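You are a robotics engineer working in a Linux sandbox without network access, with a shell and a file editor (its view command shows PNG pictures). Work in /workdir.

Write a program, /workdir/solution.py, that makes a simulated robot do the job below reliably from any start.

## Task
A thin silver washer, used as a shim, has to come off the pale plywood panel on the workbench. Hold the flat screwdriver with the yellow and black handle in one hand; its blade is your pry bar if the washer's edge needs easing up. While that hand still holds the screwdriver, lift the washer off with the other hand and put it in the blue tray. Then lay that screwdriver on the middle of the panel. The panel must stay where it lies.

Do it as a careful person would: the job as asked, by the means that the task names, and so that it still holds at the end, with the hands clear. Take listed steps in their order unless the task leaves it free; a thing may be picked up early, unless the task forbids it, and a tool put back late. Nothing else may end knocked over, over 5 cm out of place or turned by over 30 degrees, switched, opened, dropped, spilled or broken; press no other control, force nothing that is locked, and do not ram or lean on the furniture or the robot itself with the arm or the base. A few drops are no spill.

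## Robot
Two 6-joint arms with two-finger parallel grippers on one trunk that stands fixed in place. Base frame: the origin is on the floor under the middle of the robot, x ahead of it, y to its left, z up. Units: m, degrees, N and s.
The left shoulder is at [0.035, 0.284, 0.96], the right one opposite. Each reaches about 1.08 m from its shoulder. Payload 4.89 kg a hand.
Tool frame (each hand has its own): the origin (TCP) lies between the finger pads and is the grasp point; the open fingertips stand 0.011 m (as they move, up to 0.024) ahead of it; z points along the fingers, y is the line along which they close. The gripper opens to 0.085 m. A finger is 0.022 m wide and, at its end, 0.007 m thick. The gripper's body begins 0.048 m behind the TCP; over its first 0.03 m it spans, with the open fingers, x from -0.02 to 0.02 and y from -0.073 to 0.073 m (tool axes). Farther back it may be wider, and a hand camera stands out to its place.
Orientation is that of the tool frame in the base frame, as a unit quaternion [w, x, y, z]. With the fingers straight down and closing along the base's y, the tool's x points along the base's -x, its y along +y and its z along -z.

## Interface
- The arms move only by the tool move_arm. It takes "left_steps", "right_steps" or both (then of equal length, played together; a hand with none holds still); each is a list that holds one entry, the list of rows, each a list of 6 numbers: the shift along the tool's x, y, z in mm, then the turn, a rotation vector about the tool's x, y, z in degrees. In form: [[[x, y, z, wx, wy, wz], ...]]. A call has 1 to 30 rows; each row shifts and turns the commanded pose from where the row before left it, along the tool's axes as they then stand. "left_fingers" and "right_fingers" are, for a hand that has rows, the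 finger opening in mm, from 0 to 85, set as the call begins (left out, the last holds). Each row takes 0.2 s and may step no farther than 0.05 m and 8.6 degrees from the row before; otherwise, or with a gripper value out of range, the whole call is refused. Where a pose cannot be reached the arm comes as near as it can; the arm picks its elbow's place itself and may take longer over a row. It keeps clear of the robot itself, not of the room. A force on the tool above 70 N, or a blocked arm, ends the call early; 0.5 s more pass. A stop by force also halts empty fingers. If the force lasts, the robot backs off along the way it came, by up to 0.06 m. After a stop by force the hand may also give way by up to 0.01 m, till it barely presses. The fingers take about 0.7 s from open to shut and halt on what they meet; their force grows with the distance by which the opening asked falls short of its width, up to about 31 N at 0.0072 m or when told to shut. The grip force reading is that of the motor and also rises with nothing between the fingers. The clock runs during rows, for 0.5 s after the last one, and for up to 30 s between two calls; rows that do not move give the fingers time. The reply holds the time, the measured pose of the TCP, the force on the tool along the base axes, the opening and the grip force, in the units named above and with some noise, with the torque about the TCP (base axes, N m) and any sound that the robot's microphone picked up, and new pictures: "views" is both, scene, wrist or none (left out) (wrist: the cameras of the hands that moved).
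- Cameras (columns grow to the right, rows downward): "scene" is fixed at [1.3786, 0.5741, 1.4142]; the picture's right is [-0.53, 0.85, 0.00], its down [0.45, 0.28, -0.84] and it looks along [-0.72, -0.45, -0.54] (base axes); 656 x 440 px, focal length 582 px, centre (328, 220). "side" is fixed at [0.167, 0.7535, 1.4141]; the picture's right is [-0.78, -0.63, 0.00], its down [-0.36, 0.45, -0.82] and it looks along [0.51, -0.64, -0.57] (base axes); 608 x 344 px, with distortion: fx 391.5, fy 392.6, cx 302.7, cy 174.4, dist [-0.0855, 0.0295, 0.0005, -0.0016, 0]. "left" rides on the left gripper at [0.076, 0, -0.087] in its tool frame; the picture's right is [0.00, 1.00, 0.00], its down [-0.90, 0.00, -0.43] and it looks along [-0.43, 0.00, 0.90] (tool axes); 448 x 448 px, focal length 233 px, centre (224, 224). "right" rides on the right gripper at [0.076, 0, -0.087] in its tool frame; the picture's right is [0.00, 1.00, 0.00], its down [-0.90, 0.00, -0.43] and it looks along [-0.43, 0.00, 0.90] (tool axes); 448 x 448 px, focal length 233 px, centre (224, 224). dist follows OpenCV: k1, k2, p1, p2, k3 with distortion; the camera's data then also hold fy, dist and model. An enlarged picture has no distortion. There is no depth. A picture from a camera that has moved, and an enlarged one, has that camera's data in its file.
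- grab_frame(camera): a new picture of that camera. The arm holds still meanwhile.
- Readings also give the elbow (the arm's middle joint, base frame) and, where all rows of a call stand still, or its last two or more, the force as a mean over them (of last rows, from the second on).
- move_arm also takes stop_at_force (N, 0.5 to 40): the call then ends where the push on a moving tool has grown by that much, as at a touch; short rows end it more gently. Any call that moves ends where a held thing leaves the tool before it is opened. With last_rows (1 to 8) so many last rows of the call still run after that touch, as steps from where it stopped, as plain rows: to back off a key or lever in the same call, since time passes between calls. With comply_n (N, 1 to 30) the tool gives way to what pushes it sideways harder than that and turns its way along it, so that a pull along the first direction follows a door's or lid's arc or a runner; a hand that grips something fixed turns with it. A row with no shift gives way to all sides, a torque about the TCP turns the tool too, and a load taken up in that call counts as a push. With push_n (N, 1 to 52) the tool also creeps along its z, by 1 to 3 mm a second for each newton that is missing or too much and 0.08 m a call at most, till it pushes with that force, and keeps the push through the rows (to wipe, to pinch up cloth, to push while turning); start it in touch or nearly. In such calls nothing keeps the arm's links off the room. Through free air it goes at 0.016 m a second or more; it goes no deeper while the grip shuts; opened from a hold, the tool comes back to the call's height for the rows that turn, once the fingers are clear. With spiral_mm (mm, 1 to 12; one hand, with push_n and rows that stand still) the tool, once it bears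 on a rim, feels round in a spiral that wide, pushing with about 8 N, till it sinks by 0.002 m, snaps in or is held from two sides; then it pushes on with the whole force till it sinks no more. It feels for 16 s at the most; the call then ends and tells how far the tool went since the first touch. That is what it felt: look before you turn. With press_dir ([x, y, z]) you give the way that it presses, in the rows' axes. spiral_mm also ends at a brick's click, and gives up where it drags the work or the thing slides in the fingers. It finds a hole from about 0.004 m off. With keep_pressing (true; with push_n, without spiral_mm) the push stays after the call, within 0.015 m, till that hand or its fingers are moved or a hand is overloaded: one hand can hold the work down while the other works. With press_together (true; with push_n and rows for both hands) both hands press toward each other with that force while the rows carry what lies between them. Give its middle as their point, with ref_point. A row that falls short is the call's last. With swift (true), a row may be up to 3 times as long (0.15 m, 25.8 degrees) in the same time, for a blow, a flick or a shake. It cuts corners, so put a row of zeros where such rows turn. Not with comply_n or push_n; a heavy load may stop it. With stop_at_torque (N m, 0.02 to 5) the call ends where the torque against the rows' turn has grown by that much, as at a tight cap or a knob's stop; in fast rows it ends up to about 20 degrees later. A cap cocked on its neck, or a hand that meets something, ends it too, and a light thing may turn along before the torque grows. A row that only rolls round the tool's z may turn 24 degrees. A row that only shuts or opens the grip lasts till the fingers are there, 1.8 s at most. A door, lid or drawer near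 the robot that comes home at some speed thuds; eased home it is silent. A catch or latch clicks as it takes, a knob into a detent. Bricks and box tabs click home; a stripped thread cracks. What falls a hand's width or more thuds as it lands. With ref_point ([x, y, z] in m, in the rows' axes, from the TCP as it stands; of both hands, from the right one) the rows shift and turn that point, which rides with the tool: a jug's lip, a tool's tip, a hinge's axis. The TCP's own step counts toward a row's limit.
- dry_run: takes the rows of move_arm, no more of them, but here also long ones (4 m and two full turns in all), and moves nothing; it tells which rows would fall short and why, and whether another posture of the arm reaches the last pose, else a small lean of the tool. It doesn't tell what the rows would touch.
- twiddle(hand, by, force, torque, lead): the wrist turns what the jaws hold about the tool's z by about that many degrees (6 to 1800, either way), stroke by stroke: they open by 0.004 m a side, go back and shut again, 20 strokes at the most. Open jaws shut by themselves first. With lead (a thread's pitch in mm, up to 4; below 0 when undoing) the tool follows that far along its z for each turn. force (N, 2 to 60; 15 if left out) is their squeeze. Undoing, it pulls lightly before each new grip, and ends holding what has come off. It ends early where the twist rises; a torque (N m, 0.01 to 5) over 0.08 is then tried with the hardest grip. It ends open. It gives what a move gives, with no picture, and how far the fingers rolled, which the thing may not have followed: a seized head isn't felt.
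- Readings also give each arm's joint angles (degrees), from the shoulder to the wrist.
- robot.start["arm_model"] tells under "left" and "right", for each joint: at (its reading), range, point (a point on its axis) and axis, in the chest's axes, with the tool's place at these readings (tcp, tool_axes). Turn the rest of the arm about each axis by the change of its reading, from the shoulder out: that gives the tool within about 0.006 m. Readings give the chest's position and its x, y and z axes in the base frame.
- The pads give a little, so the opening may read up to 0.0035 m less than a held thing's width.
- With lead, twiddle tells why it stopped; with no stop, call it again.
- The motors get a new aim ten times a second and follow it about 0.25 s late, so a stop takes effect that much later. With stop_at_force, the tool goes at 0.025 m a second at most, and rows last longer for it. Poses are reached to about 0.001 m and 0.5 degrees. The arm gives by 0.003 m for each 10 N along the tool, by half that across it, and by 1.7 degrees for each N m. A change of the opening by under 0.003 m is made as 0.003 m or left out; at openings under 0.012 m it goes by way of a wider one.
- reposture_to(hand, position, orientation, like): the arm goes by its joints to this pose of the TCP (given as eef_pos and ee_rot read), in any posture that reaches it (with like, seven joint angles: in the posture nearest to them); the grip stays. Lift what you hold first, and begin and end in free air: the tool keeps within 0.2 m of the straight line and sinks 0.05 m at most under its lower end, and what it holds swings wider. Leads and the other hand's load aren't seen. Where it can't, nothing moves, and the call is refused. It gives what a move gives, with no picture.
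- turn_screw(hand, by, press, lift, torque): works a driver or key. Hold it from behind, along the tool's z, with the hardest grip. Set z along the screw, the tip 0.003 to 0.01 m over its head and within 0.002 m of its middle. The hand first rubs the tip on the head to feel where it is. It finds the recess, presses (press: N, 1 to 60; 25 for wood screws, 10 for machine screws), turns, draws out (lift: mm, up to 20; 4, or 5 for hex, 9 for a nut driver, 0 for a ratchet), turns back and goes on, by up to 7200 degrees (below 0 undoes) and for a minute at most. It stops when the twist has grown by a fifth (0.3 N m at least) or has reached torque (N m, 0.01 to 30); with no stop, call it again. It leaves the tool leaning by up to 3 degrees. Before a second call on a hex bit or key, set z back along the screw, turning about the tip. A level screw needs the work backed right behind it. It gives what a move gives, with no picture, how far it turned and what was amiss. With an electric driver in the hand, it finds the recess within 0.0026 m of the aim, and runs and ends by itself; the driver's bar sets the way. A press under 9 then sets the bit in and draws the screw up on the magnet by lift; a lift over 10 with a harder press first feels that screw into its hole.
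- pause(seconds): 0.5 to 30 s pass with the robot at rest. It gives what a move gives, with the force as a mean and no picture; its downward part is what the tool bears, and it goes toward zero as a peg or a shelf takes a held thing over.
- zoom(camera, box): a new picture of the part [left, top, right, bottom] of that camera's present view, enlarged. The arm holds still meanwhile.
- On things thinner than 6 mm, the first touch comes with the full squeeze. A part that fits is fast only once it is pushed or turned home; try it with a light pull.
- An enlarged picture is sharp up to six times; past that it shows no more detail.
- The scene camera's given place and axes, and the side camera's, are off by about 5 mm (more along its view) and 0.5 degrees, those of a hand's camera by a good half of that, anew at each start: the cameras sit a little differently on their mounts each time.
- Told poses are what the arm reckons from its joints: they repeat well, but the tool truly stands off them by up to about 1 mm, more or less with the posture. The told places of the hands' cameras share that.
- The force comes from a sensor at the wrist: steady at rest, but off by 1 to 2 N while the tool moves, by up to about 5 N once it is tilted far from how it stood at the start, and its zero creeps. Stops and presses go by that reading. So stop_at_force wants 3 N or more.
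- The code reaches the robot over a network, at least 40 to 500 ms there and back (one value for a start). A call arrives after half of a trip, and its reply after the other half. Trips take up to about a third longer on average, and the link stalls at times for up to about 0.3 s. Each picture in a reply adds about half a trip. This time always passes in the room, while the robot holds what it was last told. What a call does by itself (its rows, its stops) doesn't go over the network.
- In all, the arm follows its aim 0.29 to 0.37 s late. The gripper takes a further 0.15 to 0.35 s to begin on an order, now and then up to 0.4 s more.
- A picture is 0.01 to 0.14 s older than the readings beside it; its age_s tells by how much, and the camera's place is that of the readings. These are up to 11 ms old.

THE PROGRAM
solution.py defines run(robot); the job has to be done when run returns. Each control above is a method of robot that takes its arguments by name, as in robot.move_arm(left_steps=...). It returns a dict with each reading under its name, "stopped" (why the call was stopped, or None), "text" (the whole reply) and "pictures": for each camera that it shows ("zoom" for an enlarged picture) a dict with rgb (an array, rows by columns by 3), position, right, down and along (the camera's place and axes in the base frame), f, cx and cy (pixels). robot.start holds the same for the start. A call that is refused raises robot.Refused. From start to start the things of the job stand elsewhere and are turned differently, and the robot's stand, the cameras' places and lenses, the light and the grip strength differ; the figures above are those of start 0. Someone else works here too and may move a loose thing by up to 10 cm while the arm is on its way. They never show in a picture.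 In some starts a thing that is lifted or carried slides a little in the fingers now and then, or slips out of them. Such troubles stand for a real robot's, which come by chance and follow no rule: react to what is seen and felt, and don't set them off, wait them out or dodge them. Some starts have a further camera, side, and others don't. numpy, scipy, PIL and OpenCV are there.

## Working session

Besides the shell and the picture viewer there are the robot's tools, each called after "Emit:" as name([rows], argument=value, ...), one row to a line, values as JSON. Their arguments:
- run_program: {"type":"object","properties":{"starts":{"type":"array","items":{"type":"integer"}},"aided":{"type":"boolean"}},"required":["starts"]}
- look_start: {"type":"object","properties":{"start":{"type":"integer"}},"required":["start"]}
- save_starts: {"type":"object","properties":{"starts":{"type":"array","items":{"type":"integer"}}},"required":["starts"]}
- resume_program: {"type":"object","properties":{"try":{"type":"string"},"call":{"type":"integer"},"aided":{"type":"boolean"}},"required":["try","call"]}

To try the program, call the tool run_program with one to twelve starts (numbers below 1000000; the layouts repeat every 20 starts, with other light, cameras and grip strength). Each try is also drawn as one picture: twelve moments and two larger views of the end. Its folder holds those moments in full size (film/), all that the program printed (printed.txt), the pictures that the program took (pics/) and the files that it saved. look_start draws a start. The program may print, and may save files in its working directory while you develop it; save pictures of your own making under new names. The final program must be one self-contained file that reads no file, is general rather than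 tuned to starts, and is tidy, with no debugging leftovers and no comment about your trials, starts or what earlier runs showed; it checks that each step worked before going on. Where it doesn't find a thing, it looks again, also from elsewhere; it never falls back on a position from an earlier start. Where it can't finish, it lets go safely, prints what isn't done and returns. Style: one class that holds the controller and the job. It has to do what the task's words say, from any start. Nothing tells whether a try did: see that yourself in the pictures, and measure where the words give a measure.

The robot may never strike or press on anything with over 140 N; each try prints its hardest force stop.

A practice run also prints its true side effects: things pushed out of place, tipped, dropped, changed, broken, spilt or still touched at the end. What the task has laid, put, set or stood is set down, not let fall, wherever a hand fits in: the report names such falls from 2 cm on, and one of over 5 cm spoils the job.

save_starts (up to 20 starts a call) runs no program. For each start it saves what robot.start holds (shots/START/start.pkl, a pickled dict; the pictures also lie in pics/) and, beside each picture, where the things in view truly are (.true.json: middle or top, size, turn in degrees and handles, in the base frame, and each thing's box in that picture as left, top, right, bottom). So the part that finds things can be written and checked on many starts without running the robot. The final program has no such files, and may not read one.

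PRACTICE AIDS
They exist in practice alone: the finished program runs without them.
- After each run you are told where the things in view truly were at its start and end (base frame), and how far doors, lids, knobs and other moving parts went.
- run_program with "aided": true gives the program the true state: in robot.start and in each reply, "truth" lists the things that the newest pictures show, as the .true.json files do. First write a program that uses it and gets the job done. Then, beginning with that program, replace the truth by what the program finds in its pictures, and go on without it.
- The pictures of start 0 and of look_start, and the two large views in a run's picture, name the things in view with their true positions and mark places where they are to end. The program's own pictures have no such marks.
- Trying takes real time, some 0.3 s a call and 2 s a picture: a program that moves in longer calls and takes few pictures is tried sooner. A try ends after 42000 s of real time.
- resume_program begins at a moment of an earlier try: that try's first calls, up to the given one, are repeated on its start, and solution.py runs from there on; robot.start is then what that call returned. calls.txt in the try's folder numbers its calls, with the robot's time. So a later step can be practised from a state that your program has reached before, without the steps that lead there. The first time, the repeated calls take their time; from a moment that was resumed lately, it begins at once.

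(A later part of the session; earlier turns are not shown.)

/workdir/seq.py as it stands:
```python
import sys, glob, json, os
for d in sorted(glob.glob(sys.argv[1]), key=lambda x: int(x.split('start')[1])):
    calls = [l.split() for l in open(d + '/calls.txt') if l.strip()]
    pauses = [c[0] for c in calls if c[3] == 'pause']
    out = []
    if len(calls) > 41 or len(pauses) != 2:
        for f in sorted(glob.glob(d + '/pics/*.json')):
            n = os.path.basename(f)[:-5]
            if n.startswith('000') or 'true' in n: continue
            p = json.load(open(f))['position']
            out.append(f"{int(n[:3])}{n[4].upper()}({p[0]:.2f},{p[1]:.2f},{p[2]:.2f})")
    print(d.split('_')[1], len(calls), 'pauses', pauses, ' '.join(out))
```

```bash
cd /workdir && ls runs | grep 1011; python seq.py 'runs/02[2-4]_start10*' | cut -c1-260; grep -h "f=0.021 " runs/026_start*/log.txt | awk '{print $5,$6,$7,$8,$9,$10,$12,$13,$14,$16}' | head -80
```

```text
023_start1011
025_start1011
026_start1011
start1000 37 pauses ['22', '32'] 
start1001 41 pauses ['26', '36'] 
start1002 37 pauses ['22', '32'] 
start1003 39 pauses ['24', '34'] 
start1004 60 pauses ['21', '33', '45', '55'] 1L(0.48,0.46,1.17) 3R(0.57,-0.06,1.17) 4L(0.66,0.44,0.95) 6L(0.67,0.44,0.90) 16R(0.57,-0.06,1.17) 17R(0.71,0.08,0.96) 19R(0.71,0.08,0.89) 27R(0.62,-0.19,0.89) 32R(0.62,-0.19,0.95) 33R(0.65,-0.14,0.96) 35R(0.65,-0.14
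start1005 37 pauses ['22', '32'] 
start1006 38 pauses ['23', '33'] 
start1007 49 pauses ['21', '34', '44'] 1L(0.55,0.42,1.17) 3R(0.62,-0.00,1.17) 4L(0.62,0.35,0.95) 6L(0.62,0.34,0.90) 17R(0.62,-0.00,1.17) 18R(0.78,-0.09,0.96) 20R(0.78,-0.09,0.89) 28R(0.73,-0.19,0.89) 33R(0.73,-0.19,0.96) 34R(0.76,-0.13,0.96) 36R(0.76,-0.13,0.8
start1008 71 pauses ['10', '33', '40', '52', '66'] 1L(0.52,0.40,1.17) 3R(0.52,-0.11,1.17) 4L(0.65,0.27,0.95) 6L(0.65,0.27,0.91) 18L(0.53,0.39,1.17) 19L(0.65,0.26,0.95) 21L(0.66,0.26,0.90) 32R(0.52,-0.11,1.17) 33R(0.60,-0.18,0.96) 35R(0.60,-0.18,0.89) 43R(0.51,
start1009 37 pauses ['22', '32'] 
start1010 37 pauses ['22', '32'] 
start1011 40 pauses ['25', '35'] 
start1012 52 pauses ['26', '33', '47'] 1L(0.50,0.53,1.17) 3R(0.57,-0.02,1.17) 4L(0.67,0.53,0.95) 6L(0.67,0.53,0.91) 8L(0.49,0.54,1.17) 10L(0.69,0.48,0.95) 11L(0.69,0.47,0.91) 22R(0.58,-0.02,1.17) 23R(0.76,-0.17,0.96) 25R(0.76,-0.18,0.89) 32R(0.63,-0.30,0.89) 3
start1013 51 pauses ['23', '36', '46'] 1L(0.41,0.33,1.17) 3R(0.53,-0.12,1.17) 4L(0.53,0.45,0.95) 6L(0.53,0.45,0.90) 8L(0.42,0.33,1.17) 10L(0.62,0.45,0.95) 11L(0.62,0.46,0.90) 22R(0.53,-0.12,1.17) 23R(0.54,-0.11,0.96) 25R(0.54,-0.11,0.89) 35R(0.53,-0.11,0.96) 3
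start1014 86 pauses ['15', '36', '46', '58', '71', '81'] 1L(0.46,0.46,1.17) 3R(0.53,-0.12,1.17) 4L(0.64,0.45,0.95) 6L(0.65,0.45,0.90) 8L(0.46,0.46,1.17) 10L(0.59,0.51,0.95) 12L(0.60,0.51,0.90) 25L(0.46,0.41,1.17) 27L(0.67,0.44,0.95) 29L(0.67,0.43,0.90) 39R(0.5
start1015 71 pauses ['21', '32', '44', '56', '66'] 1L(0.49,0.47,1.17) 3R(0.57,-0.06,1.17) 4L(0.58,0.56,0.95) 6L(0.58,0.56,0.90) 16R(0.57,-0.06,1.17) 17R(0.65,-0.13,0.96) 19R(0.65,-0.13,0.89) 27R(0.63,-0.28,0.89) 32R(0.63,-0.28,0.95) 33R(0.64,-0.23,0.96) 35R(0.
start1016 61 pauses ['11', '33', '46', '56'] 1L(0.57,0.49,1.17) 3R(0.52,-0.07,1.17) 4L(0.75,0.62,0.94) 6L(0.76,0.62,0.90) 19L(0.49,0.44,1.17) 21L(0.70,0.60,0.95) 23L(0.70,0.60,0.90) 33R(0.52,-0.07,1.17) 34R(0.65,-0.05,0.96) 36R(0.65,-0.05,0.89) 44R(0.60,-0.22,
start1017 82 pauses ['10', '33', '40', '52', '63', '77'] 1L(0.52,0.51,1.17) 3R(0.57,-0.06,1.17) 4L(0.57,0.47,0.95) 6L(0.56,0.47,0.91) 17L(0.51,0.51,1.17) 19L(0.56,0.47,0.95) 20L(0.56,0.47,0.90) 31R(0.57,-0.06,1.17) 32R(0.57,-0.20,0.96) 34R(0.57,-0.21,0.89) 42R
start1018 48 pauses ['22', '29', '43'] 1L(0.51,0.47,1.17) 3R(0.57,-0.12,1.17) 4L(0.65,0.60,0.95) 6L(0.65,0.61,0.90) 16R(0.57,-0.12,1.17) 17R(0.66,-0.26,0.96) 19R(0.66,-0.26,0.89) 27R(0.58,-0.41,0.89) 33R(0.58,-0.41,0.96) 35R(0.56,-0.12,1.17) 43L(0.56,0.07,1.17
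start1019 37 pauses ['22', '32'] 
start1024 41 pauses ['26', '36'] 
start1027 59 pauses ['10', '21', '44', '54'] 1L(0.54,0.42,1.18) 3R(0.62,-0.03,1.18) 4L(0.62,0.34,0.95) 6L(0.62,0.34,0.91) 19L(0.54,0.42,1.17) 20L(0.62,0.34,0.95) 22L(0.62,0.34,0.90) 35L(0.54,0.42,1.17) 36L(0.62,0.33,0.95) 38L(0.62,0.34,0.90) 49R(0.62,-0.03,1.1
start1039 47 pauses ['19', '32', '42'] 1L(0.60,0.60,1.17) 3R(0.62,-0.06,1.17) 4L(0.76,0.59,0.95) 6L(0.76,0.59,0.91) 16R(0.62,-0.06,1.17) 17R(0.78,-0.05,0.96) 19R(0.78,-0.05,0.89) 29R(0.77,-0.06,0.96) 30R(0.78,-0.05,0.96) 31R(0.78,-0.05,0.89) 39R(0.66,-0.36,0.8
start1044 41 pauses ['26', '36'] 
f=0.021 [0.8289, -0.1805, 0.7853] yaw=15 roll=0.00 F=[-0.9, -0.6, 3.9] wR=0.0238
f=0.021 [0.7171, -0.3119, 0.7852] yaw=90 roll=-0.16 F=[-1.9, 0.1, 4.1] wR=0.0238
f=0.021 [0.7175, -0.341, 0.7852] yaw=90 roll=-0.16 F=[-0.1, -0.1, 4.8] wR=0.0216
f=0.021 [0.7204, -0.3479, 0.7744] yaw=90 roll=-0.08 F=[-1.0, 0.0, 4.2] wR=0.023
f=0.021 [0.727, -0.3467, 0.7744] yaw=90 roll=-0.08 F=[-0.6, 0.0, 4.3] wR=0.0238
f=0.021 [0.7171, -0.348, 0.7742] yaw=90 roll=-0.24 F=[-1.2, 0.4, 3.9] wR=0.0238
f=0.021 [0.7206, -0.3486, 0.7742] yaw=90 roll=-0.08 F=[0.8, 0.0, 3.9] wR=0.0241
f=0.021 [0.7181, -0.3699, 0.8002] yaw=90 roll=-0.08 F=[-1.2, -0.5, 4.2] wR=0.0241
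f=0.021 [0.8615, -0.202, 0.7847] yaw=15 roll=0.02 F=[-0.2, -0.2, 3.6] wR=0.024
f=0.021 [0.8042, -0.2714, 0.7848] yaw=90 roll=0.00 F=[-1.0, -0.5, 4.4] wR=0.024
f=0.021 [0.801, -0.3025, 0.7738] yaw=85 roll=0.01 F=[-1.4, -0.3, 4.4] wR=0.0236
f=0.021 [0.8058, -0.296, 0.7738] yaw=90 roll=-0.16 F=[0.2, -0.1, 4.0] wR=0.0232
f=0.021 [0.8261, -0.2991, 0.7738] yaw=90 roll=-0.00 F=[0.0, -0.6, 3.0] wR=0.0232
f=0.021 [0.8045, -0.2986, 0.7737] yaw=90 roll=0.00 F=[-0.8, -0.1, 4.4] wR=0.0236
f=0.021 [0.8, -0.3056, 0.7738] yaw=80 roll=-0.07 F=[-0.7, 0.5, 3.6] wR=0.024
f=0.021 [0.8038, -0.3072, 0.7736] yaw=75 roll=0.00 F=[-1.1, -0.4, 4.3] wR=0.0236
f=0.021 [0.719, -0.0772, 0.7844] yaw=25 roll=0.00 F=[-1.3, -1.1, 4.4] wR=0.0232
f=0.021 [0.6763, -0.2959, 0.7734] yaw=90 roll=-0.16 F=[0.8, -0.7, 3.3] wR=0.0232
f=0.021 [0.688, -0.2997, 0.7736] yaw=90 roll=0.00 F=[-1.4, -0.7, 4.4] wR=0.0232
f=0.021 [0.679, -0.2995, 0.7738] yaw=90 roll=-0.00 F=[-0.9, -1.0, 4.7] wR=0.0232
f=0.021 [0.6813, -0.2988, 0.7736] yaw=90 roll=0.00 F=[-0.9, -0.2, 4.7] wR=0.0232
f=0.021 [0.6801, -0.2985, 0.7736] yaw=90 roll=0.00 F=[0.4, -0.5, 4.1] wR=0.0232
f=0.021 [0.6206, -0.0469, 0.7849] yaw=35 roll=0.00 F=[-1.0, 0.0, 4.4] wR=0.0236
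f=0.021 [0.6926, -0.2998, 0.774] yaw=95 roll=-0.16 F=[-1.8, 0.3, 4.4] wR=0.0232
f=0.021 [0.6899, -0.296, 0.7738] yaw=90 roll=0.00 F=[-1.1, 0.0, 4.6] wR=0.0232
f=0.021 [0.6989, -0.2973, 0.7738] yaw=90 roll=0.00 F=[0.4, 0.8, 4.6] wR=0.0232
f=0.021 [0.6883, -0.297, 0.7738] yaw=90 roll=-0.08 F=[-1.1, 0.1, 4.4] wR=0.0232
f=0.021 [0.7222, -0.2151, 0.7851] yaw=15 roll=-0.11 F=[-0.3, -0.2, 4.8] wR=0.024
f=0.021 [0.7191, -0.2655, 0.7852] yaw=90 roll=0.00 F=[-1.2, -0.6, 5.6] wR=0.0232
f=0.021 [0.7215, -0.2947, 0.8001] yaw=90 roll=-0.08 F=[-0.6, -0.3, 4.7] wR=0.0232
f=0.021 [0.728, -0.1071, 0.7843] yaw=25 roll=-0.05 F=[-0.2, -0.4, 3.5] wR=0.0235
f=0.021 [0.7223, -0.244, 0.7993] yaw=90 roll=0.08 F=[0.0, 0.1, 4.7] wR=0.0232
f=0.021 [0.7508, -0.1461, 0.7839] yaw=20 roll=0.07 F=[-1.3, -0.1, 4.5] wR=0.0241
f=0.021 [0.7155, -0.3458, 0.773] yaw=90 roll=0.08 F=[-1.3, 0.0, 3.8] wR=0.0238
f=0.021 [0.7466, -0.3494, 0.7753] yaw=90 roll=-0.41 F=[-0.4, 0.0, 1.8] wR=0.0205
f=0.021 [0.7512, -0.3481, 0.7731] yaw=90 roll=-0.08 F=[-0.7, 1.3, 4.2] wR=0.0238
f=0.021 [0.7193, -0.3499, 0.7731] yaw=90 roll=-0.00 F=[-0.6, 0.1, 3.8] wR=0.0241
f=0.021 [0.714, -0.3478, 0.7732] yaw=90 roll=0.08 F=[-0.3, -0.3, 3.7] wR=0.0241
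f=0.021 [0.7118, -0.3491, 0.7732] yaw=90 roll=0.08 F=[0.6, -0.5, 3.7] wR=0.0241
f=0.021 [0.7026, -0.3541, 0.7731] yaw=90 roll=0.16 F=[-1.2, -0.3, 4.6] wR=0.0238
f=0.021 [0.7974, -0.0294, 0.7846] yaw=30 roll=0.22 F=[-0.4, 0.5, 3.7] wR=0.0234
f=0.021 [0.7951, -0.0253, 0.7847] yaw=30 roll=0.05 F=[-0.9, 0.0, 4.2] wR=0.0234
f=0.021 [0.7137, -0.3236, 0.7846] yaw=90 roll=0.00 F=[-0.2, 0.5, 5.0] wR=0.0231
f=0.021 [0.7196, -0.3453, 0.7737] yaw=90 roll=0.08 F=[0.0, 0.9, 3.3] wR=0.0231
f=0.021 [0.7511, -0.3473, 0.7739] yaw=90 roll=0.00 F=[-0.9, 0.4, 4.6] wR=0.0234
f=0.021 [0.7139, -0.3511, 0.7737] yaw=85 roll=0.00 F=[-1.8, 0.8, 4.5] wR=0.0241
f=0.021 [0.7201, -0.3474, 0.7737] yaw=90 roll=-0.08 F=[0.7, 1.3, 4.1] wR=0.0241
f=0.021 [0.7138, -0.3553, 0.7738] yaw=75 roll=-0.48 F=[-2.0, 1.3, 5.6] wR=0.0234
f=0.021 [0.7154, -0.3565, 0.7737] yaw=75 roll=0.16 F=[-0.7, 0.4, 4.7] wR=0.0231
f=0.021 [0.7203, -0.3571, 0.7737] yaw=70 roll=0.00 F=[-1.2, 0.6, 4.6] wR=0.0231
f=0.021 [0.8516, -0.0209, 0.7848] yaw=25 roll=0.06 F=[-0.8, -0.3, 3.0] wR=0.0236
f=0.021 [0.7431, -0.2962, 0.774] yaw=90 roll=-0.08 F=[-2.0, -1.4, 3.4] wR=0.0232
f=0.021 [0.7738, -0.2973, 0.7741] yaw=90 roll=-0.08 F=[-1.5, -0.6, 3.2] wR=0.0239
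f=0.021 [0.7454, -0.2965, 0.7738] yaw=90 roll=-0.16 F=[-1.5, -0.3, 2.6] wR=0.0239
f=0.021 [0.7442, -0.3042, 0.774] yaw=105 roll=-0.09 F=[-1.2, 0.1, 2.9] wR=0.0232
f=0.021 [0.7388, -0.2969, 0.774] yaw=90 roll=-0.16 F=[0.2, 1.0, 2.8] wR=0.0239
f=0.021 [0.7633, 0.1292, 0.7847] yaw=40 roll=0.00 F=[-0.2, -0.5, 3.7] wR=0.0231
f=0.021 [0.7268, -0.0149, 0.7847] yaw=30 roll=0.06 F=[1.2, -0.7, 4.1] wR=0.0237
f=0.021 [0.6774, -0.2341, 0.785] yaw=15 roll=-0.16 F=[-0.7, 0.5, 5.0] wR=0.0241
f=0.021 [0.6776, -0.2345, 0.7846] yaw=15 roll=0.00 F=[-0.8, 0.0, 5.0] wR=0.0241
f=0.021 [0.6734, -0.2951, 0.7739] yaw=90 roll=-0.08 F=[2.1, -0.6, 4.0] wR=0.0237
f=0.021 [0.6737, -0.2948, 0.7739] yaw=90 roll=-0.00 F=[-1.1, -0.3, 4.7] wR=0.0241
f=0.021 [0.6645, -0.3154, 0.7998] yaw=90 roll=-0.00 F=[-0.5, -0.3, 4.5] wR=0.0241
```

```bash
cd /workdir && cp core.py final_v2.py && cp core.py solution.py && python -c "import solution" && md5sum solution.py && python -m pyflakes solution.py 2>/dev/null; grep -n "open(\|_log\|truth" solution.py
```

```text
0f263919a78af8cbfa6f7bce837637b4  solution.py
```

Emit:
run_program(starts=[2000,2001,2002,2003,2004,2005,2006,2007,2008,2009,2010,2011])

```text
start 2000: the program ran to its end; ended at 140 s after 48 calls; force stops 0; side effects: none; picture: runs/027_start2000/film.png
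truly, at the start (base frame, m): flat screwdriver middle [0.701, 0.473, 0.765], turned 88.0 degrees; washer middle [0.83, -0.18, 0.762], turned 85.0 degrees; parts tray middle [0.73, -0.4, 0.763], turned 90.0 degrees; plywood back blank middle [0.76, -0.065, 0.755], turned 0.0 degrees; spray bottle trigger middle [0.873, -0.4, 0.975], turned to -0.0 degrees (shut 0.0, open 20.0); castor middle [0.911, 0.222, 0.776], turned 80.0 degrees; third swivel hood of the base middle [0.937, 0.228, 0.776], turned to -0.0 degrees (shut 0.0, open 360.0); long screw middle [0.903, 0.348, 0.759], turned 27.0 degrees; third twin wheel of the base middle [0.956, 0.232, 0.776], turned to 0.0 degrees (shut 0.0, open 360.0)
truly, at the end (base frame, m): flat screwdriver middle [0.758, -0.073, 0.776], turned -91.0 degrees; washer middle [0.721, -0.397, 0.755], turned 72.0 degrees; parts tray middle [0.73, -0.4, 0.763], turned 90.0 degrees; plywood back blank middle [0.76, -0.065, 0.755], turned 0.0 degrees; spray bottle trigger middle [0.873, -0.4, 0.975], turned to -0.0 degrees (shut 0.0, open 20.0); castor middle [0.911, 0.222, 0.776], turned 80.0 degrees; spares drawer middle [0.785, 0.04, 0.625], slid to 0.0 (shut 0.0, open 0.36); third swivel hood of the base middle [0.937, 0.228, 0.776], turned to -0.0 degrees (shut 0.0, open 360.0); third twin wheel of the base middle [0.956, 0.232, 0.776], turned to 0.0 degrees (shut 0.0, open 360.0); castor middle [1.031, 0.208, 0.776], turned 100.0 degrees; fourth swivel hood of the base middle [1.053, 0.224, 0.776], turned to -0.0 degrees (shut 0.0, open 360.0); spray bottle middle [0.91, -0.4, 0.885], turned 0.0 degrees; long screw middle [0.903, 0.348, 0.759], turned 27.0 degrees; fourth twin wheel of the base middle [1.07, 0.234, 0.776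], turned to 0.0 degrees (shut 0.0, open 360.0); long screw middle [0.947, 0.348, 0.759], turned 74.0 degrees
truly, parts that move: spray bottle trigger turns from 0 (shut) to 20 (open) degrees: -0 at the start, -0 to -0 on the way, -0 at the end; third swivel hood of the base turns from 0 (shut) to 360 (open) degrees: -0 at the start, -0 to -0 on the way, -0 at the end; third twin wheel of the base turns from 0 (shut) to 360 (open) degrees: 0 at the start, 0 to 0 on the way, 0 at the end; spares drawer slides from 0 (shut) to 360 (open) mm: 0 at the start, 0 to 0 on the way, 0 at the end; fourth swivel hood of the base turns from 0 (shut) to 360 (open) degrees: -0 at the start, -0 to -0 on the way, -0 at the end; fourth twin wheel of the base turns from 0 (shut) to 360 (open) degrees: 0 at the start, 0 to 0 on the way, 0 at the end
Done: find the things
Done: pick up the screwdriver
Done: put the washer in the tray
Done: lay the screwdriver on the middle of the panel

start 2001: the program ran to its end; ended at 120 s after 41 calls; force stops 0; side effects: none; picture: runs/027_start2001/film.png
truly, at the start (base frame, m): flat screwdriver middle [0.76, 0.482, 0.765], turned -14.0 degrees; washer middle [0.863, -0.201, 0.762], turned -138.0 degrees; parts tray middle [0.814, -0.366, 0.763], turned 161.0 degrees; plywood back blank middle [0.81, -0.015, 0.755], turned 0.0 degrees; spray bottle trigger middle [0.923, -0.35, 0.975], turned to -0.0 degrees (shut 0.0, open 20.0); spray bottle middle [0.96, -0.35, 0.885], turned 0.0 degrees
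truly, at the end (base frame, m): flat screwdriver middle [0.808, -0.02, 0.768], turned -91.0 degrees; washer middle [0.803, -0.364, 0.755], turned -153.0 degrees; parts tray middle [0.814, -0.366, 0.763], turned 161.0 degrees; plywood back blank middle [0.81, -0.015, 0.755], turned 0.0 degrees; spray bottle trigger middle [0.923, -0.35, 0.975], turned to -0.0 degrees (shut 0.0, open 20.0); castor middle [0.961, 0.272, 0.776], turned 80.0 degrees; spares drawer middle [0.835, 0.09, 0.625], slid to 0.0 (shut 0.0, open 0.36); third swivel hood of the base middle [0.987, 0.278, 0.776], turned to -0.0 degrees (shut 0.0, open 360.0); third twin wheel of the base middle [1.006, 0.282, 0.776], turned to 0.0 degrees (shut 0.0, open 360.0); castor middle [1.081, 0.258, 0.776], turned 100.0 degrees; fourth swivel hood of the base middle [1.103, 0.274, 0.776], turned to -0.0 degrees (shut 0.0, open 360.0); spray bottle middle [0.96, -0.35, 0.885], turned 0.0 degrees; long screw middle [0.953, 0.398, 0.759], turned 27.0 degrees; fourth twin wheel of the base middle [1.12, 0.284, 0.776], turned to 0.0 degrees (shut 0.0, open 360.0); long screw middle [0.997, 0.398, 0.759], turned 74.0 degrees
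truly, parts that move: spray bottle trigger turns from 0 (shut) to 20 (open) degrees: -0 at the start, -0 to -0 on the way, -0 at the end; tool drawer slides from 0 (shut) to 360 (open) mm: 0 at the start, 0 to 0 on the way, 0 at the end; third swivel hood of the base turns from 0 (shut) to 360 (open) degrees: -0 at the start, -0 to -0 on the way, -0 at the end; third twin wheel of the base turns from 0 (shut) to 360 (open) degrees: 0 at the start, 0 to 0 on the way, 0 at the end; spares drawer slides from 0 (shut) to 360 (open) mm: 0 at the start, 0 to 0 on the way, 0 at the end; fourth swivel hood of the base turns from 0 (shut) to 360 (open) degrees: -0 at the start, -0 to -0 on the way, -0 at the end; fourth twin wheel of the base turns from 0 (shut) to 360 (open) degrees: 0 at the start, 0 to 0 on the way, 0 at the end
Done: find the things
Done: pick up the screwdriver
Done: put the washer in the tray
Done: lay the screwdriver on the middle of the panel

start 2002: the program ran to its end; ended at 99 s after 37 calls; force stops 0; side effects: none; picture: runs/027_start2002/film.png
truly, at the start (base frame, m): flat screwdriver middle [0.682, 0.373, 0.765], turned 101.0 degrees; washer middle [0.721, -0.077, 0.762], turned -113.0 degrees; parts tray middle [0.686, -0.37, 0.763], turned -12.0 degrees; plywood back blank middle [0.76, -0.015, 0.755], turned 0.0 degrees; spray bottle trigger middle [0.873, -0.35, 0.975], turned to -0.0 degrees (shut 0.0, open 20.0)
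truly, at the end (base frame, m): flat screwdriver middle [0.759, -0.021, 0.776], turned -89.0 degrees; washer middle [0.677, -0.368, 0.755], turned -137.0 degrees; parts tray middle [0.686, -0.37, 0.763], turned -12.0 degrees; plywood back blank middle [0.76, -0.015, 0.755], turned 0.0 degrees; spray bottle trigger middle [0.873, -0.35, 0.975], turned to -0.0 degrees (shut 0.0, open 20.0); castor middle [0.911, 0.272, 0.776], turned 80.0 degrees; spares drawer middle [0.785, 0.09, 0.625], slid to 0.0 (shut 0.0, open 0.36); third swivel hood of the base middle [0.937, 0.278, 0.776], turned to -0.0 degrees (shut 0.0, open 360.0); third twin wheel of the base middle [0.956, 0.282, 0.776], turned to 0.0 degrees (shut 0.0, open 360.0); castor middle [1.031, 0.258, 0.776], turned 100.0 degrees; fourth swivel hood of the base middle [1.053, 0.274, 0.776], turned to -0.0 degrees (shut 0.0, open 360.0); spray bottle middle [0.91, -0.35, 0.885], turned 0.0 degrees; fourth twin wheel of the base middle [1.07, 0.284, 0.776], turned to 0.0 degrees (shut 0.0, open 360.0); long screw middle [0.903, 0.398, 0.759], turned 27.0 degrees; long screw middle [0.947, 0.398, 0.759], turned 74.0 degrees
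truly, parts that move: spray bottle trigger turns from 0 (shut) to 20 (open) degrees: -0 at the start, -0 to -0 on the way, -0 at the end; third swivel hood of the base turns from 0 (shut) to 360 (open) degrees: -0 at the start, -0 to -0 on the way, -0 at the end; third twin wheel of the base turns from 0 (shut) to 360 (open) degrees: 0 at the start, 0 to 0 on the way, 0 at the end; spares drawer slides from 0 (shut) to 360 (open) mm: 0 at the start, 0 to 0 on the way, 0 at the end; fourth swivel hood of the base turns from 0 (shut) to 360 (open) degrees: -0 at the start, -0 to -0 on the way, -0 at the end; fourth twin wheel of the base turns from 0 (shut) to 360 (open) degrees: 0 at the start, 0 to 0 on the way, 0 at the end
Done: find the things
Done: pick up the screwdriver
Done: put the washer in the tray
Done: lay the screwdriver on the middle of the panel

start 2003: the program ran to its end; ended at 112 s after 41 calls; force stops 0; side effects: none; picture: runs/027_start2003/film.png
truly, at the start (base frame, m): flat screwdriver middle [0.71, 0.436, 0.765], turned 125.0 degrees; washer middle [0.621, -0.046, 0.762], turned 117.0 degrees; parts tray middle [0.702, -0.362, 0.763], turned -176.0 degrees; plywood back blank middle [0.71, -0.015, 0.755], turned 0.0 degrees; spray bottle trigger middle [0.823, -0.35, 0.975], turned to -0.0 degrees (shut 0.0, open 20.0); spray bottle middle [0.86, -0.35, 0.885], turned 0.0 degrees; castor middle [0.861, 0.272, 0.776], turned 80.0 degrees
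truly, at the end (base frame, m): flat screwdriver middle [0.708, -0.02, 0.776], turned -90.0 degrees; washer middle [0.694, -0.359, 0.755], turned 81.0 degrees; parts tray middle [0.702, -0.362, 0.763], turned -176.0 degrees; plywood back blank middle [0.71, -0.015, 0.755], turned 0.0 degrees; spray bottle trigger middle [0.823, -0.35, 0.975], turned to -0.0 degrees (shut 0.0, open 20.0); castor middle [0.861, 0.272, 0.776], turned 80.0 degrees; spares drawer middle [0.735, 0.09, 0.625], slid to 0.0 (shut 0.0, open 0.36); third swivel hood of the base middle [0.887, 0.278, 0.776], turned to -0.0 degrees (shut 0.0, open 360.0); third twin wheel of the base middle [0.906, 0.282, 0.776], turned to 0.0 degrees (shut 0.0, open 360.0); castor middle [0.981, 0.258, 0.776], turned 100.0 degrees; fourth swivel hood of the base middle [1.003, 0.274, 0.776], turned to -0.0 degrees (shut 0.0, open 360.0); spray bottle middle [0.86, -0.35, 0.885], turned 0.0 degrees; fourth twin wheel of the base middle [1.02, 0.284, 0.776], turned to 0.0 degrees (shut 0.0, open 360.0); long screw middle [0.853, 0.398, 0.759], turned 27.0 degrees; long screw middle [0.897, 0.398, 0.759], turned 74.0 degrees
truly, parts that move: spray bottle trigger turns from 0 (shut) to 20 (open) degrees: -0 at the start, -0 to -0 on the way, -0 at the end; third swivel hood of the base turns from 0 (shut) to 360 (open) degrees: -0 at the start, -0 to -0 on the way, -0 at the end; third twin wheel of the base turns from 0 (shut) to 360 (open) degrees: 0 at the start, 0 to 0 on the way, 0 at the end; fourth swivel hood of the base turns from 0 (shut) to 360 (open) degrees: -0 at the start, -0 to -0 on the way, -0 at the end; spares drawer slides from 0 (shut) to 360 (open) mm: 0 at the start, 0 to 0 on the way,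 0 at the end; fourth twin wheel of the base turns from 0 (shut) to 360 (open) degrees: 0 at the start, 0 to 0 on the way, 0 at the end
Done: find the things
Done: pick up the screwdriver
Done: put the washer in the tray
Done: lay the screwdriver on the middle of the panel

start 2004: the program ran to its end; ended at 93 s after 37 calls; force stops 0; side effects: none; picture: runs/027_start2004/film.png
truly, at the start (base frame, m): flat screwdriver middle [0.679, 0.454, 0.765], turned -104.0 degrees; washer middle [0.764, 0.13, 0.762], turned -7.0 degrees; parts tray middle [0.675, -0.353, 0.763], turned 0.0 degrees; plywood back blank middle [0.76, -0.015, 0.755], turned 0.0 degrees; spray bottle trigger middle [0.873, -0.35, 0.975], turned to -0.0 degrees (shut 0.0, open 20.0); spray bottle middle [0.91, -0.35, 0.885], turned 0.0 degrees; long screw middle [0.903, 0.398, 0.759], turned 27.0 degrees; castor middle [0.911, 0.272, 0.776], turned 80.0 degrees; long screw middle [0.914, 0.438, 0.759], turned 121.0 degrees; short screw middle [0.905, 0.48, 0.759], turned -50.0 degrees; third swivel hood of the base middle [0.937, 0.278, 0.776], turned to -0.0 degrees (shut 0.0, open 360.0); parts tray middle [0.925, 0.44, 0.763], turned 90.0 degrees; long screw middle [0.947, 0.398, 0.759], turned 74.0 degrees; third twin wheel of the base middle [0.956, 0.282, 0.776], turned to 0.0 degrees (shut 0.0, open 360.0); long screw middle [0.95, 0.444, 0.759], turned 168.0 degrees; short screw middle [0.939, 0.477, 0.759], turned -3.0 degrees
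truly, at the end (base frame, m): flat screwdriver middle [0.76, -0.024, 0.776], turned -90.0 degrees; washer middle [0.667, -0.352, 0.755], turned -45.0 degrees; parts tray middle [0.675, -0.353, 0.763], turned 0.0 degrees; plywood back blank middle [0.76, -0.015, 0.755], turned 0.0 degrees; spray bottle trigger middle [0.873, -0.35, 0.975], turned to -0.0 degrees (shut 0.0, open 20.0); castor middle [0.911, 0.272, 0.776], turned 80.0 degrees; spares drawer middle [0.785, 0.09, 0.625], slid to 0.0 (shut 0.0, open 0.36); third swivel hood of the base middle [0.937, 0.278, 0.776], turned to -0.0 degrees (shut 0.0, open 360.0); third twin wheel of the base middle [0.956, 0.282, 0.776], turned to 0.0 degrees (shut 0.0, open 360.0); castor middle [1.031, 0.258, 0.776], turned 100.0 degrees; fourth swivel hood of the base middle [1.053, 0.274, 0.776], turned to -0.0 degrees (shut 0.0, open 360.0); spray bottle middle [0.91, -0.35, 0.885], turned 0.0 degrees; fourth twin wheel of the base middle [1.07, 0.284, 0.776], turned to 0.0 degrees (shut 0.0, open 360.0); long screw middle [0.903, 0.398, 0.759], turned 27.0 degrees; long screw middle [0.947, 0.398, 0.759], turned 74.0 degrees
truly, parts that move: spray bottle trigger turns from 0 (shut) to 20 (open) degrees: -0 at the start, -0 to -0 on the way, -0 at the end; third swivel hood of the base turns from 0 (shut) to 360 (open) degrees: -0 at the start, -0 to -0 on the way, -0 at the end; third twin wheel of the base turns from 0 (shut) to 360 (open) degrees: 0 at the start, 0 to 0 on the way, 0 at the end; fourth swivel hood of the base turns from 0 (shut) to 360 (open) degrees: -0 at the start, -0 to -0 on the way, -0 at the end; spares drawer slides from 0 (shut) to 360 (open) mm: 0 at the start, 0 to 0 on the way, 0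 at the end; fourth twin wheel of the base turns from 0 (shut) to 360 (open) degrees: 0 at the start, 0 to 0 on the way, 0 at the end
Done: find the things
Done: pick up the screwdriver
Done: put the washer in the tray
Done: lay the screwdriver on the middle of the panel

start 2005: the program ran to its end; ended at 166 s after 69 calls; force stops 0; side effects: none; picture: runs/027_start2005/film.png
truly, at the start (base frame, m): flat screwdriver middle [0.718, 0.477, 0.765], turned 21.0 degrees; washer middle [0.722, -0.212, 0.762], turned -137.0 degrees; parts tray middle [0.73, -0.35, 0.763], turned 90.0 degrees; plywood back blank middle [0.76, -0.015, 0.755], turned 0.0 degrees; spray bottle trigger middle [0.873, -0.35, 0.975], turned to -0.0 degrees (shut 0.0, open 20.0); spray bottle middle [0.91, -0.35, 0.885], turned 0.0 degrees
truly, at the end (base frame, m): flat screwdriver middle [0.758, -0.023, 0.776], turned -90.0 degrees; washer middle [0.718, -0.348, 0.755], turned -158.0 degrees; parts tray middle [0.73, -0.35, 0.763], turned 90.0 degrees; plywood back blank middle [0.76, -0.015, 0.755], turned 0.0 degrees; spray bottle trigger middle [0.873, -0.35, 0.975], turned to -0.0 degrees (shut 0.0, open 20.0); castor middle [0.911, 0.272, 0.776], turned 80.0 degrees; spares drawer middle [0.785, 0.09, 0.625], slid to 0.0 (shut 0.0, open 0.36); third swivel hood of the base middle [0.937, 0.278, 0.776], turned to -0.0 degrees (shut 0.0, open 360.0); third twin wheel of the base middle [0.956, 0.282, 0.776], turned to 0.0 degrees (shut 0.0, open 360.0); castor middle [1.031, 0.258, 0.776], turned 100.0 degrees; fourth swivel hood of the base middle [1.053, 0.274, 0.776], turned to -0.0 degrees (shut 0.0, open 360.0); spray bottle middle [0.91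, -0.35, 0.885], turned 0.0 degrees; fourth twin wheel of the base middle [1.07, 0.284, 0.776], turned to 0.0 degrees (shut 0.0, open 360.0); long screw middle [0.947, 0.398, 0.759], turned 74.0 degrees
truly, parts that move: spray bottle trigger turns from 0 (shut) to 20 (open) degrees: -0 at the start, -0 to -0 on the way, -0 at the end; tool drawer slides from 0 (shut) to 360 (open) mm: 0 at the start, 0 to 0 on the way, 0 at the end; third swivel hood of the base turns from 0 (shut) to 360 (open) degrees: -0 at the start, -0 to -0 on the way, -0 at the end; third twin wheel of the base turns from 0 (shut) to 360 (open) degrees: 0 at the start, 0 to 0 on the way, 0 at the end; spares drawer slides from 0 (shut) to 360 (open) mm: 0 at the start, 0 to 0 on the way, 0 at the end; fourth swivel hood of the base turns from 0 (shut) to 360 (open) degrees: -0 at the start, -0 to -0 on the way, -0 at the end; fourth twin wheel of the base turns from 0 (shut) to 360 (open) degrees: 0 at the start, 0 to 0 on the way, 0 at the end
Done: find the things
Done: pick up the screwdriver
Done: put the washer in the tray
Done: lay the screwdriver on the middle of the panel

start 2006: the program ran to its end; ended at 105 s after 41 calls; force stops 0; side effects: none; picture: runs/027_start2006/film.png
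truly, at the start (base frame, m): flat screwdriver middle [0.753, 0.465, 0.765], turned -98.0 degrees; washer middle [0.733, 0.009, 0.762], turned -117.0 degrees; parts tray middle [0.78, -0.3, 0.763], turned 90.0 degrees; plywood back blank middle [0.81, 0.035, 0.755], turned 0.0 degrees; spray bottle trigger middle [0.923, -0.3, 0.975], turned to -0.0 degrees (shut 0.0, open 20.0)
truly, at the end (base frame, m): flat screwdriver middle [0.805, 0.032, 0.771], turned -93.0 degrees; washer middle [0.769, -0.296, 0.755], turned -152.0 degrees; parts tray middle [0.78, -0.3, 0.763], turned 90.0 degrees; plywood back blank middle [0.81, 0.035, 0.755], turned 0.0 degrees; spray bottle trigger middle [0.923, -0.3, 0.975], turned to -0.0 degrees (shut 0.0, open 20.0); castor middle [0.961, 0.322, 0.776], turned 80.0 degrees; spares drawer middle [0.835, 0.14, 0.625], slid to 0.0 (shut 0.0, open 0.36); third swivel hood of the base middle [0.987, 0.328, 0.776], turned to -0.0 degrees (shut 0.0, open 360.0); third twin wheel of the base middle [1.006, 0.332, 0.776], turned to 0.0 degrees (shut 0.0, open 360.0); castor middle [1.081, 0.308, 0.776], turned 100.0 degrees; fourth swivel hood of the base middle [1.103, 0.324, 0.776], turned to -0.0 degrees (shut 0.0, open 360.0); spray bottle middle [0.96, -0.3, 0.885], turned 0.0 degrees; long screw middle [0.953, 0.448, 0.759], turned 27.0 degrees; fourth twin wheel of the base middle [1.12, 0.334, 0.776], turned to 0.0 degrees (shut 0.0, open 360.0); long screw middle [0.997, 0.448, 0.759], turned 74.0 degrees
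truly, parts that move: spray bottle trigger turns from 0 (shut) to 20 (open) degrees: -0 at the start, -0 to -0 on the way, -0 at the end; third swivel hood of the base turns from 0 (shut) to 360 (open) degrees: -0 at the start, -0 to -0 on the way, -0 at the end; third twin wheel of the base turns from 0 (shut) to 360 (open) degrees: 0 at the start, 0 to 0 on the way, 0 at the end; spares drawer slides from 0 (shut) to 360 (open) mm: 0 at the start, 0 to 0 on the way, 0 at the end; fourth swivel hood of the base turns from 0 (shut) to 360 (open) degrees: -0 at the start, -0 to -0 on the way, -0 at the end; fourth twin wheel of the base turns from 0 (shut) to 360 (open) degrees: 0 at the start, 0 to 0 on the way, 0 at the end
Done: find the things
Done: pick up the screwdriver
Done: put the washer in the tray
Done: lay the screwdriver on the middle of the panel

start 2007: the program ran to its end; ended at 167 s after 64 calls; force stops 0; side effects: none; picture: runs/027_start2007/film.png
truly, at the start (base frame, m): flat screwdriver middle [0.739, 0.423, 0.765], turned 35.0 degrees; washer middle [0.852, -0.054, 0.762], turned 83.0 degrees; parts tray middle [0.78, -0.3, 0.763], turned 90.0 degrees; plywood back blank middle [0.81, 0.035, 0.755], turned 0.0 degrees; spray bottle trigger middle [0.923, -0.3, 0.975], turned to -0.0 degrees (shut 0.0, open 20.0); spray bottle middle [0.96, -0.3, 0.885], turned 0.0 degrees
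truly, at the end (base frame, m): flat screwdriver middle [0.808, 0.028, 0.776], turned -90.0 degrees; washer middle [0.773, -0.3, 0.755], turned -34.0 degrees; parts tray middle [0.78, -0.3, 0.763], turned 90.0 degrees; plywood back blank middle [0.81, 0.035, 0.755], turned 0.0 degrees; spray bottle trigger middle [0.923, -0.3, 0.975], turned to -0.0 degrees (shut 0.0, open 20.0); castor middle [0.961, 0.322, 0.776], turned 80.0 degrees; spares drawer middle [0.835, 0.14, 0.625], slid to 0.0 (shut 0.0, open 0.36); third swivel hood of the base middle [0.987, 0.328, 0.776], turned to -0.0 degrees (shut 0.0, open 360.0); third twin wheel of the base middle [1.006, 0.332, 0.776], turned to 0.0 degrees (shut 0.0, open 360.0); castor middle [1.081, 0.308, 0.776], turned 100.0 degrees; fourth swivel hood of the base middle [1.103, 0.324, 0.776], turned to -0.0 degrees (shut 0.0, open 360.0); spray bottle middle [0.96, -0.3, 0.885], turned 0.0 degrees; long screw middle [0.953, 0.448, 0.759], turned 27.0 degrees; fourth twin wheel of the base middle [1.12, 0.334, 0.776], turned to 0.0 degrees (shut 0.0, open 360.0); long screw middle [0.997, 0.448, 0.759], turned 74.0 degrees
truly, parts that move: spray bottle trigger turns from 0 (shut) to 20 (open) degrees: -0 at the start, -0 to -0 on the way, -0 at the end; third swivel hood of the base turns from 0 (shut) to 360 (open) degrees: -0 at the start, -0 to -0 on the way, -0 at the end; third twin wheel of the base turns from 0 (shut) to 360 (open) degrees: 0 at the start, 0 to 0 on the way, 0 at the end; spares drawer slides from 0 (shut) to 360 (open) mm: 0 at the start, 0 to 0 on the way, 0 at the end; tool drawer slides from 0 (shut) to 360 (open) mm: 0 at the start, 0 to 0 on the way, 0 at the end; fourth swivel hood of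 the base turns from 0 (shut) to 360 (open) degrees: -0 at the start, -0 to -0 on the way, -0 at the end; fourth twin wheel of the base turns from 0 (shut) to 360 (open) degrees: 0 at the start, 0 to 0 on the way, 0 at the end
Done: find the things
Done: pick up the screwdriver
Done: put the washer in the tray
Done: lay the screwdriver on the middle of the panel

start 2008: the program ran to its end; ended at 130 s after 49 calls; force stops 0; side effects: none; picture: runs/027_start2008/film.png
truly, at the start (base frame, m): flat screwdriver middle [0.719, 0.395, 0.765], turned 60.0 degrees; washer middle [0.665, -0.143, 0.762], turned -24.0 degrees; parts tray middle [0.607, -0.406, 0.763], turned -10.0 degrees; plywood back blank middle [0.71, -0.065, 0.755], turned 0.0 degrees; spray bottle trigger middle [0.823, -0.4, 0.975], turned to -0.0 degrees (shut 0.0, open 20.0); spray bottle middle [0.86, -0.4, 0.885], turned 0.0 degrees; castor middle [0.861, 0.222, 0.776], turned 80.0 degrees; third swivel hood of the base middle [0.887, 0.228, 0.776], turned to -0.0 degrees (shut 0.0, open 360.0); third twin wheel of the base middle [0.906, 0.232, 0.776], turned to 0.0 degrees (shut 0.0, open 360.0); long screw middle [0.853, 0.348, 0.759], turned 27.0 degrees; long screw middle [0.864, 0.388, 0.759], turned 121.0 degrees
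truly, at the end (base frame, m): flat screwdriver middle [0.708, -0.072, 0.776], turned -90.0 degrees; washer middle [0.597, -0.406, 0.755], turned -49.0 degrees; parts tray middle [0.607, -0.406, 0.763], turned -10.0 degrees; plywood back blank middle [0.71, -0.065, 0.755], turned 0.0 degrees; spray bottle trigger middle [0.823, -0.4, 0.975], turned to -0.0 degrees (shut 0.0, open 20.0); castor middle [0.861, 0.222, 0.776], turned 80.0 degrees; spares drawer middle [0.735, 0.04, 0.625], slid to 0.0 (shut 0.0, open 0.36); third swivel hood of the base middle [0.887, 0.228, 0.776], turned to -0.0 degrees (shut 0.0, open 360.0); third twin wheel of the base middle [0.906, 0.232, 0.776], turned to 0.0 degrees (shut 0.0, open 360.0); castor middle [0.981, 0.208, 0.776], turned 100.0 degrees; fourth swivel hood of the base middle [1.003, 0.224, 0.776], turned to -0.0 degrees (shut 0.0, open 360.0); spray bottle middle [0.86, -0.4, 0.885], turned 0.0 degrees; long screw middle [0.853, 0.348, 0.759], turned 27.0 degrees; fourth twin wheel of the base middle [1.02, 0.234, 0.776], turned to 0.0 degrees (shut 0.0, open 360.0); long screw middle [0.897, 0.348, 0.759], turned 74.0 degrees
truly, parts that move: spray bottle trigger turns from 0 (shut) to 20 (open) degrees: -0 at the start, -0 to -0 on the way, -0 at the end; third swivel hood of the base turns from 0 (shut) to 360 (open) degrees: -0 at the start, -0 to -0 on the way, -0 at the end; third twin wheel of the base turns from 0 (shut) to 360 (open) degrees: 0 at the start, 0 to 0 on the way, 0 at the end; fourth swivel hood of the base turns from 0 (shut) to 360 (open) degrees: -0 at the start, -0 to -0 on the way, -0 at the end; spares drawer slides from 0 (shut) to 360 (open) mm: 0 at the start, 0 to 0 on the way, 0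 at the end; fourth twin wheel of the base turns from 0 (shut) to 360 (open) degrees: 0 at the start, 0 to 0 on the way, 0 at the end
Done: find the things
Done: pick up the screwdriver
Done: put the washer in the tray
Done: lay the screwdriver on the middle of the panel

start 2009: the program ran to its end; ended at 106 s after 37 calls; force stops 0; side effects: none; picture: runs/027_start2009/film.png
truly, at the start (base frame, m): flat screwdriver middle [0.8, 0.608, 0.765], turned -104.0 degrees; washer middle [0.73, -0.107, 0.762], turned 136.0 degrees; parts tray middle [0.73, -0.3, 0.763], turned 90.0 degrees; plywood back blank middle [0.76, 0.035, 0.755], turned 0.0 degrees; spray bottle trigger middle [0.873, -0.3, 0.975], turned to -0.0 degrees (shut 0.0, open 20.0); castor middle [0.911, 0.322, 0.776], turned 80.0 degrees; long screw middle [0.903, 0.448, 0.759], turned 27.0 degrees; third swivel hood of the base middle [0.937, 0.328, 0.776], turned to -0.0 degrees (shut 0.0, open 360.0); long screw middle [0.914, 0.488, 0.759], turned 121.0 degrees; third twin wheel of the base middle [0.956, 0.332, 0.776], turned to 0.0 degrees (shut 0.0, open 360.0); short screw middle [0.905, 0.53, 0.759], turned -50.0 degrees; parts tray middle [0.925, 0.49, 0.763], turned 90.0 degrees; long screw middle [0.947, 0.448, 0.759], turned 74.0 degrees
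truly, at the end (base frame, m): flat screwdriver middle [0.757, 0.035, 0.776], turned -91.0 degrees; washer middle [0.719, -0.295, 0.755], turned 110.0 degrees; parts tray middle [0.73, -0.3, 0.763], turned 90.0 degrees; plywood back blank middle [0.76, 0.035, 0.755], turned 0.0 degrees; spray bottle trigger middle [0.873, -0.3, 0.975], turned to -0.0 degrees (shut 0.0, open 20.0); castor middle [0.911, 0.322, 0.776], turned 80.0 degrees; spares drawer middle [0.785, 0.14, 0.625], slid to 0.0 (shut 0.0, open 0.36); third swivel hood of the base middle [0.937, 0.328, 0.776], turned to -0.0 degrees (shut 0.0, open 360.0); third twin wheel of the base middle [0.956, 0.332, 0.776], turned to 0.0 degrees (shut 0.0, open 360.0); castor middle [1.031, 0.308, 0.776], turned 100.0 degrees; fourth swivel hood of the base middle [1.053, 0.324, 0.776], turned to -0.0 degrees (shut 0.0, open 360.0); spray bottle middle [0.91, -0.3, 0.885], turned 0.0 degrees; long screw middle [0.903, 0.448, 0.759], turned 27.0 degrees; fourth twin wheel of the base middle [1.07, 0.334, 0.776], turned to 0.0 degrees (shut 0.0, open 360.0); long screw middle [0.947, 0.448, 0.759], turned 74.0 degrees
truly, parts that move: spray bottle trigger turns from 0 (shut) to 20 (open) degrees: -0 at the start, -0 to -0 on the way, -0 at the end; third swivel hood of the base turns from 0 (shut) to 360 (open) degrees: -0 at the start, -0 to -0 on the way, -0 at the end; third twin wheel of the base turns from 0 (shut) to 360 (open) degrees: 0 at the start, 0 to 0 on the way, 0 at the end; spares drawer slides from 0 (shut) to 360 (open) mm: 0 at the start, 0 to 0 on the way, 0 at the end; fourth swivel hood of the base turns from 0 (shut) to 360 (open) degrees: -0 at the start, -0 to -0 on the way, -0 at the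 end; fourth twin wheel of the base turns from 0 (shut) to 360 (open) degrees: 0 at the start, 0 to 0 on the way, 0 at the end
Done: find the things
Done: pick up the screwdriver
Done: put the washer in the tray
Done: lay the screwdriver on the middle of the panel

start 2010: the program ran to its end; ended at 122 s after 48 calls; force stops 0; side effects: none; picture: runs/027_start2010/film.png
truly, at the start (base frame, m): flat screwdriver middle [0.8, 0.455, 0.765], turned -64.0 degrees; washer middle [0.753, -0.145, 0.762], turned 140.0 degrees; parts tray middle [0.721, -0.419, 0.763], turned -179.0 degrees; plywood back blank middle [0.81, -0.065, 0.755], turned 0.0 degrees; spray bottle trigger middle [0.923, -0.4, 0.975], turned to -0.0 degrees (shut 0.0, open 20.0); castor middle [0.961, 0.222, 0.776], turned 80.0 degrees; third swivel hood of the base middle [0.987, 0.228, 0.776], turned to -0.0 degrees (shut 0.0, open 360.0); spray bottle middle [0.96, -0.4, 0.885], turned 0.0 degrees; long screw middle [0.953, 0.348, 0.759], turned 27.0 degrees; third twin wheel of the base middle [1.006, 0.232, 0.776], turned to 0.0 degrees (shut 0.0, open 360.0); spares drawer middle [0.835, 0.04, 0.625], slid to 0.0 (shut 0.0, open 0.36); long screw middle [0.964, 0.388, 0.759], turned 121.0 degrees
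truly, at the end (base frame, m): flat screwdriver middle [0.805, -0.07, 0.776], turned -90.0 degrees; washer middle [0.71, -0.413, 0.755], turned 126.0 degrees; parts tray middle [0.721, -0.419, 0.763], turned -179.0 degrees; plywood back blank middle [0.81, -0.065, 0.755], turned 0.0 degrees; spray bottle trigger middle [0.923, -0.4, 0.975], turned to -0.0 degrees (shut 0.0, open 20.0); castor middle [0.961, 0.222, 0.776], turned 80.0 degrees; spares drawer middle [0.835, 0.04, 0.625], slid to 0.0 (shut 0.0, open 0.36); third swivel hood of the base middle [0.987, 0.228, 0.776], turned to -0.0 degrees (shut 0.0, open 360.0); third twin wheel of the base middle [1.006, 0.232, 0.776], turned to 0.0 degrees (shut 0.0, open 360.0); castor middle [1.081, 0.208, 0.776], turned 100.0 degrees; fourth swivel hood of the base middle [1.103, 0.224, 0.776], turned to -0.0 degrees (shut 0.0, open 360.0); spray bottle middle [0.96, -0.4, 0.885], turned 0.0 degrees; long screw middle [0.953, 0.348, 0.759], turned 27.0 degrees; fourth twin wheel of the base middle [1.12, 0.234, 0.776], turned to 0.0 degrees (shut 0.0, open 360.0); long screw middle [0.997, 0.348, 0.759], turned 74.0 degrees
truly, parts that move: spray bottle trigger turns from 0 (shut) to 20 (open) degrees: -0 at the start, -0 to -0 on the way, -0 at the end; third swivel hood of the base turns from 0 (shut) to 360 (open) degrees: -0 at the start, -0 to -0 on the way, -0 at the end; third twin wheel of the base turns from 0 (shut) to 360 (open) degrees: 0 at the start, 0 to 0 on the way, 0 at the end; spares drawer slides from 0 (shut) to 360 (open) mm: 0 at the start, 0 to 0 on the way, 0 at the end; fourth swivel hood of the base turns from 0 (shut) to 360 (open) degrees: -0 at the start, -0 to -0 on the way, -0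 at the end; fourth twin wheel of the base turns from 0 (shut) to 360 (open) degrees: 0 at the start, 0 to 0 on the way, 0 at the end
Done: find the things
Done: pick up the screwdriver
Done: put the washer in the tray
Done: lay the screwdriver on the middle of the panel

start 2011: the program ran to its end; ended at 143 s after 60 calls; force stops 0; side effects: none; picture: runs/027_start2011/film.png
truly, at the start (base frame, m): flat screwdriver middle [0.745, 0.35, 0.765], turned 1.0 degrees; washer middle [0.798, -0.029, 0.762], turned -127.0 degrees; parts tray middle [0.725, -0.416, 0.763], turned 156.0 degrees; plywood back blank middle [0.76, -0.065, 0.755], turned 0.0 degrees; spray bottle trigger middle [0.873, -0.4, 0.975], turned to -0.0 degrees (shut 0.0, open 20.0); spray bottle middle [0.91, -0.4, 0.885], turned 0.0 degrees; castor middle [0.911, 0.222, 0.776], turned 80.0 degrees; long screw middle [0.903, 0.348, 0.759], turned 27.0 degrees
truly, at the end (base frame, m): flat screwdriver middle [0.755, -0.071, 0.776], turned -90.0 degrees; washer middle [0.717, -0.415, 0.755], turned -166.0 degrees; parts tray middle [0.725, -0.416, 0.763], turned 156.0 degrees; plywood back blank middle [0.76, -0.065, 0.755], turned 0.0 degrees; spray bottle trigger middle [0.873, -0.4, 0.975], turned to -0.0 degrees (shut 0.0, open 20.0); castor middle [0.911, 0.222, 0.776], turned 80.0 degrees; spares drawer middle [0.785, 0.04, 0.625], slid to 0.0 (shut 0.0, open 0.36); third swivel hood of the base middle [0.937, 0.228, 0.776], turned to -0.0 degrees (shut 0.0, open 360.0); third twin wheel of the base middle [0.956, 0.232, 0.776], turned to 0.0 degrees (shut 0.0, open 360.0); castor middle [1.031, 0.208, 0.776], turned 100.0 degrees; fourth swivel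 hood of the base middle [1.053, 0.224, 0.776], turned to -0.0 degrees (shut 0.0, open 360.0); spray bottle middle [0.91, -0.4, 0.885], turned 0.0 degrees; long screw middle [0.903, 0.348, 0.759], turned 27.0 degrees; fourth twin wheel of the base middle [1.07, 0.234, 0.776], turned to 0.0 degrees (shut 0.0, open 360.0)
truly, parts that move: spray bottle trigger turns from 0 (shut) to 20 (open) degrees: -0 at the start, -0 to -0 on the way, -0 at the end; third swivel hood of the base turns from 0 (shut) to 360 (open) degrees: -0 at the start, -0 to -0 on the way, -0 at the end; third twin wheel of the base turns from 0 (shut) to 360 (open) degrees: 0 at the start, 0 to 0 on the way, 0 at the end; tool drawer slides from 0 (shut) to 360 (open) mm: 0 at the start, 0 to 0 on the way, 0 at the end; spares drawer slides from 0 (shut) to 360 (open) mm: 0 at the start, 0 to 0 on the way, 0 at the end; fourth swivel hood of the base turns from 0 (shut) to 360 (open) degrees: -0 at the start, -0 to -0 on the way, -0 at the end; fourth twin wheel of the base turns from 0 (shut) to 360 (open) degrees: 0 at the start, 0 to 0 on the way, 0 at the end
Done: find the things
Done: pick up the screwdriver
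Done: put the washer in the tray
Done: lay the screwdriver on the middle of the panel
```

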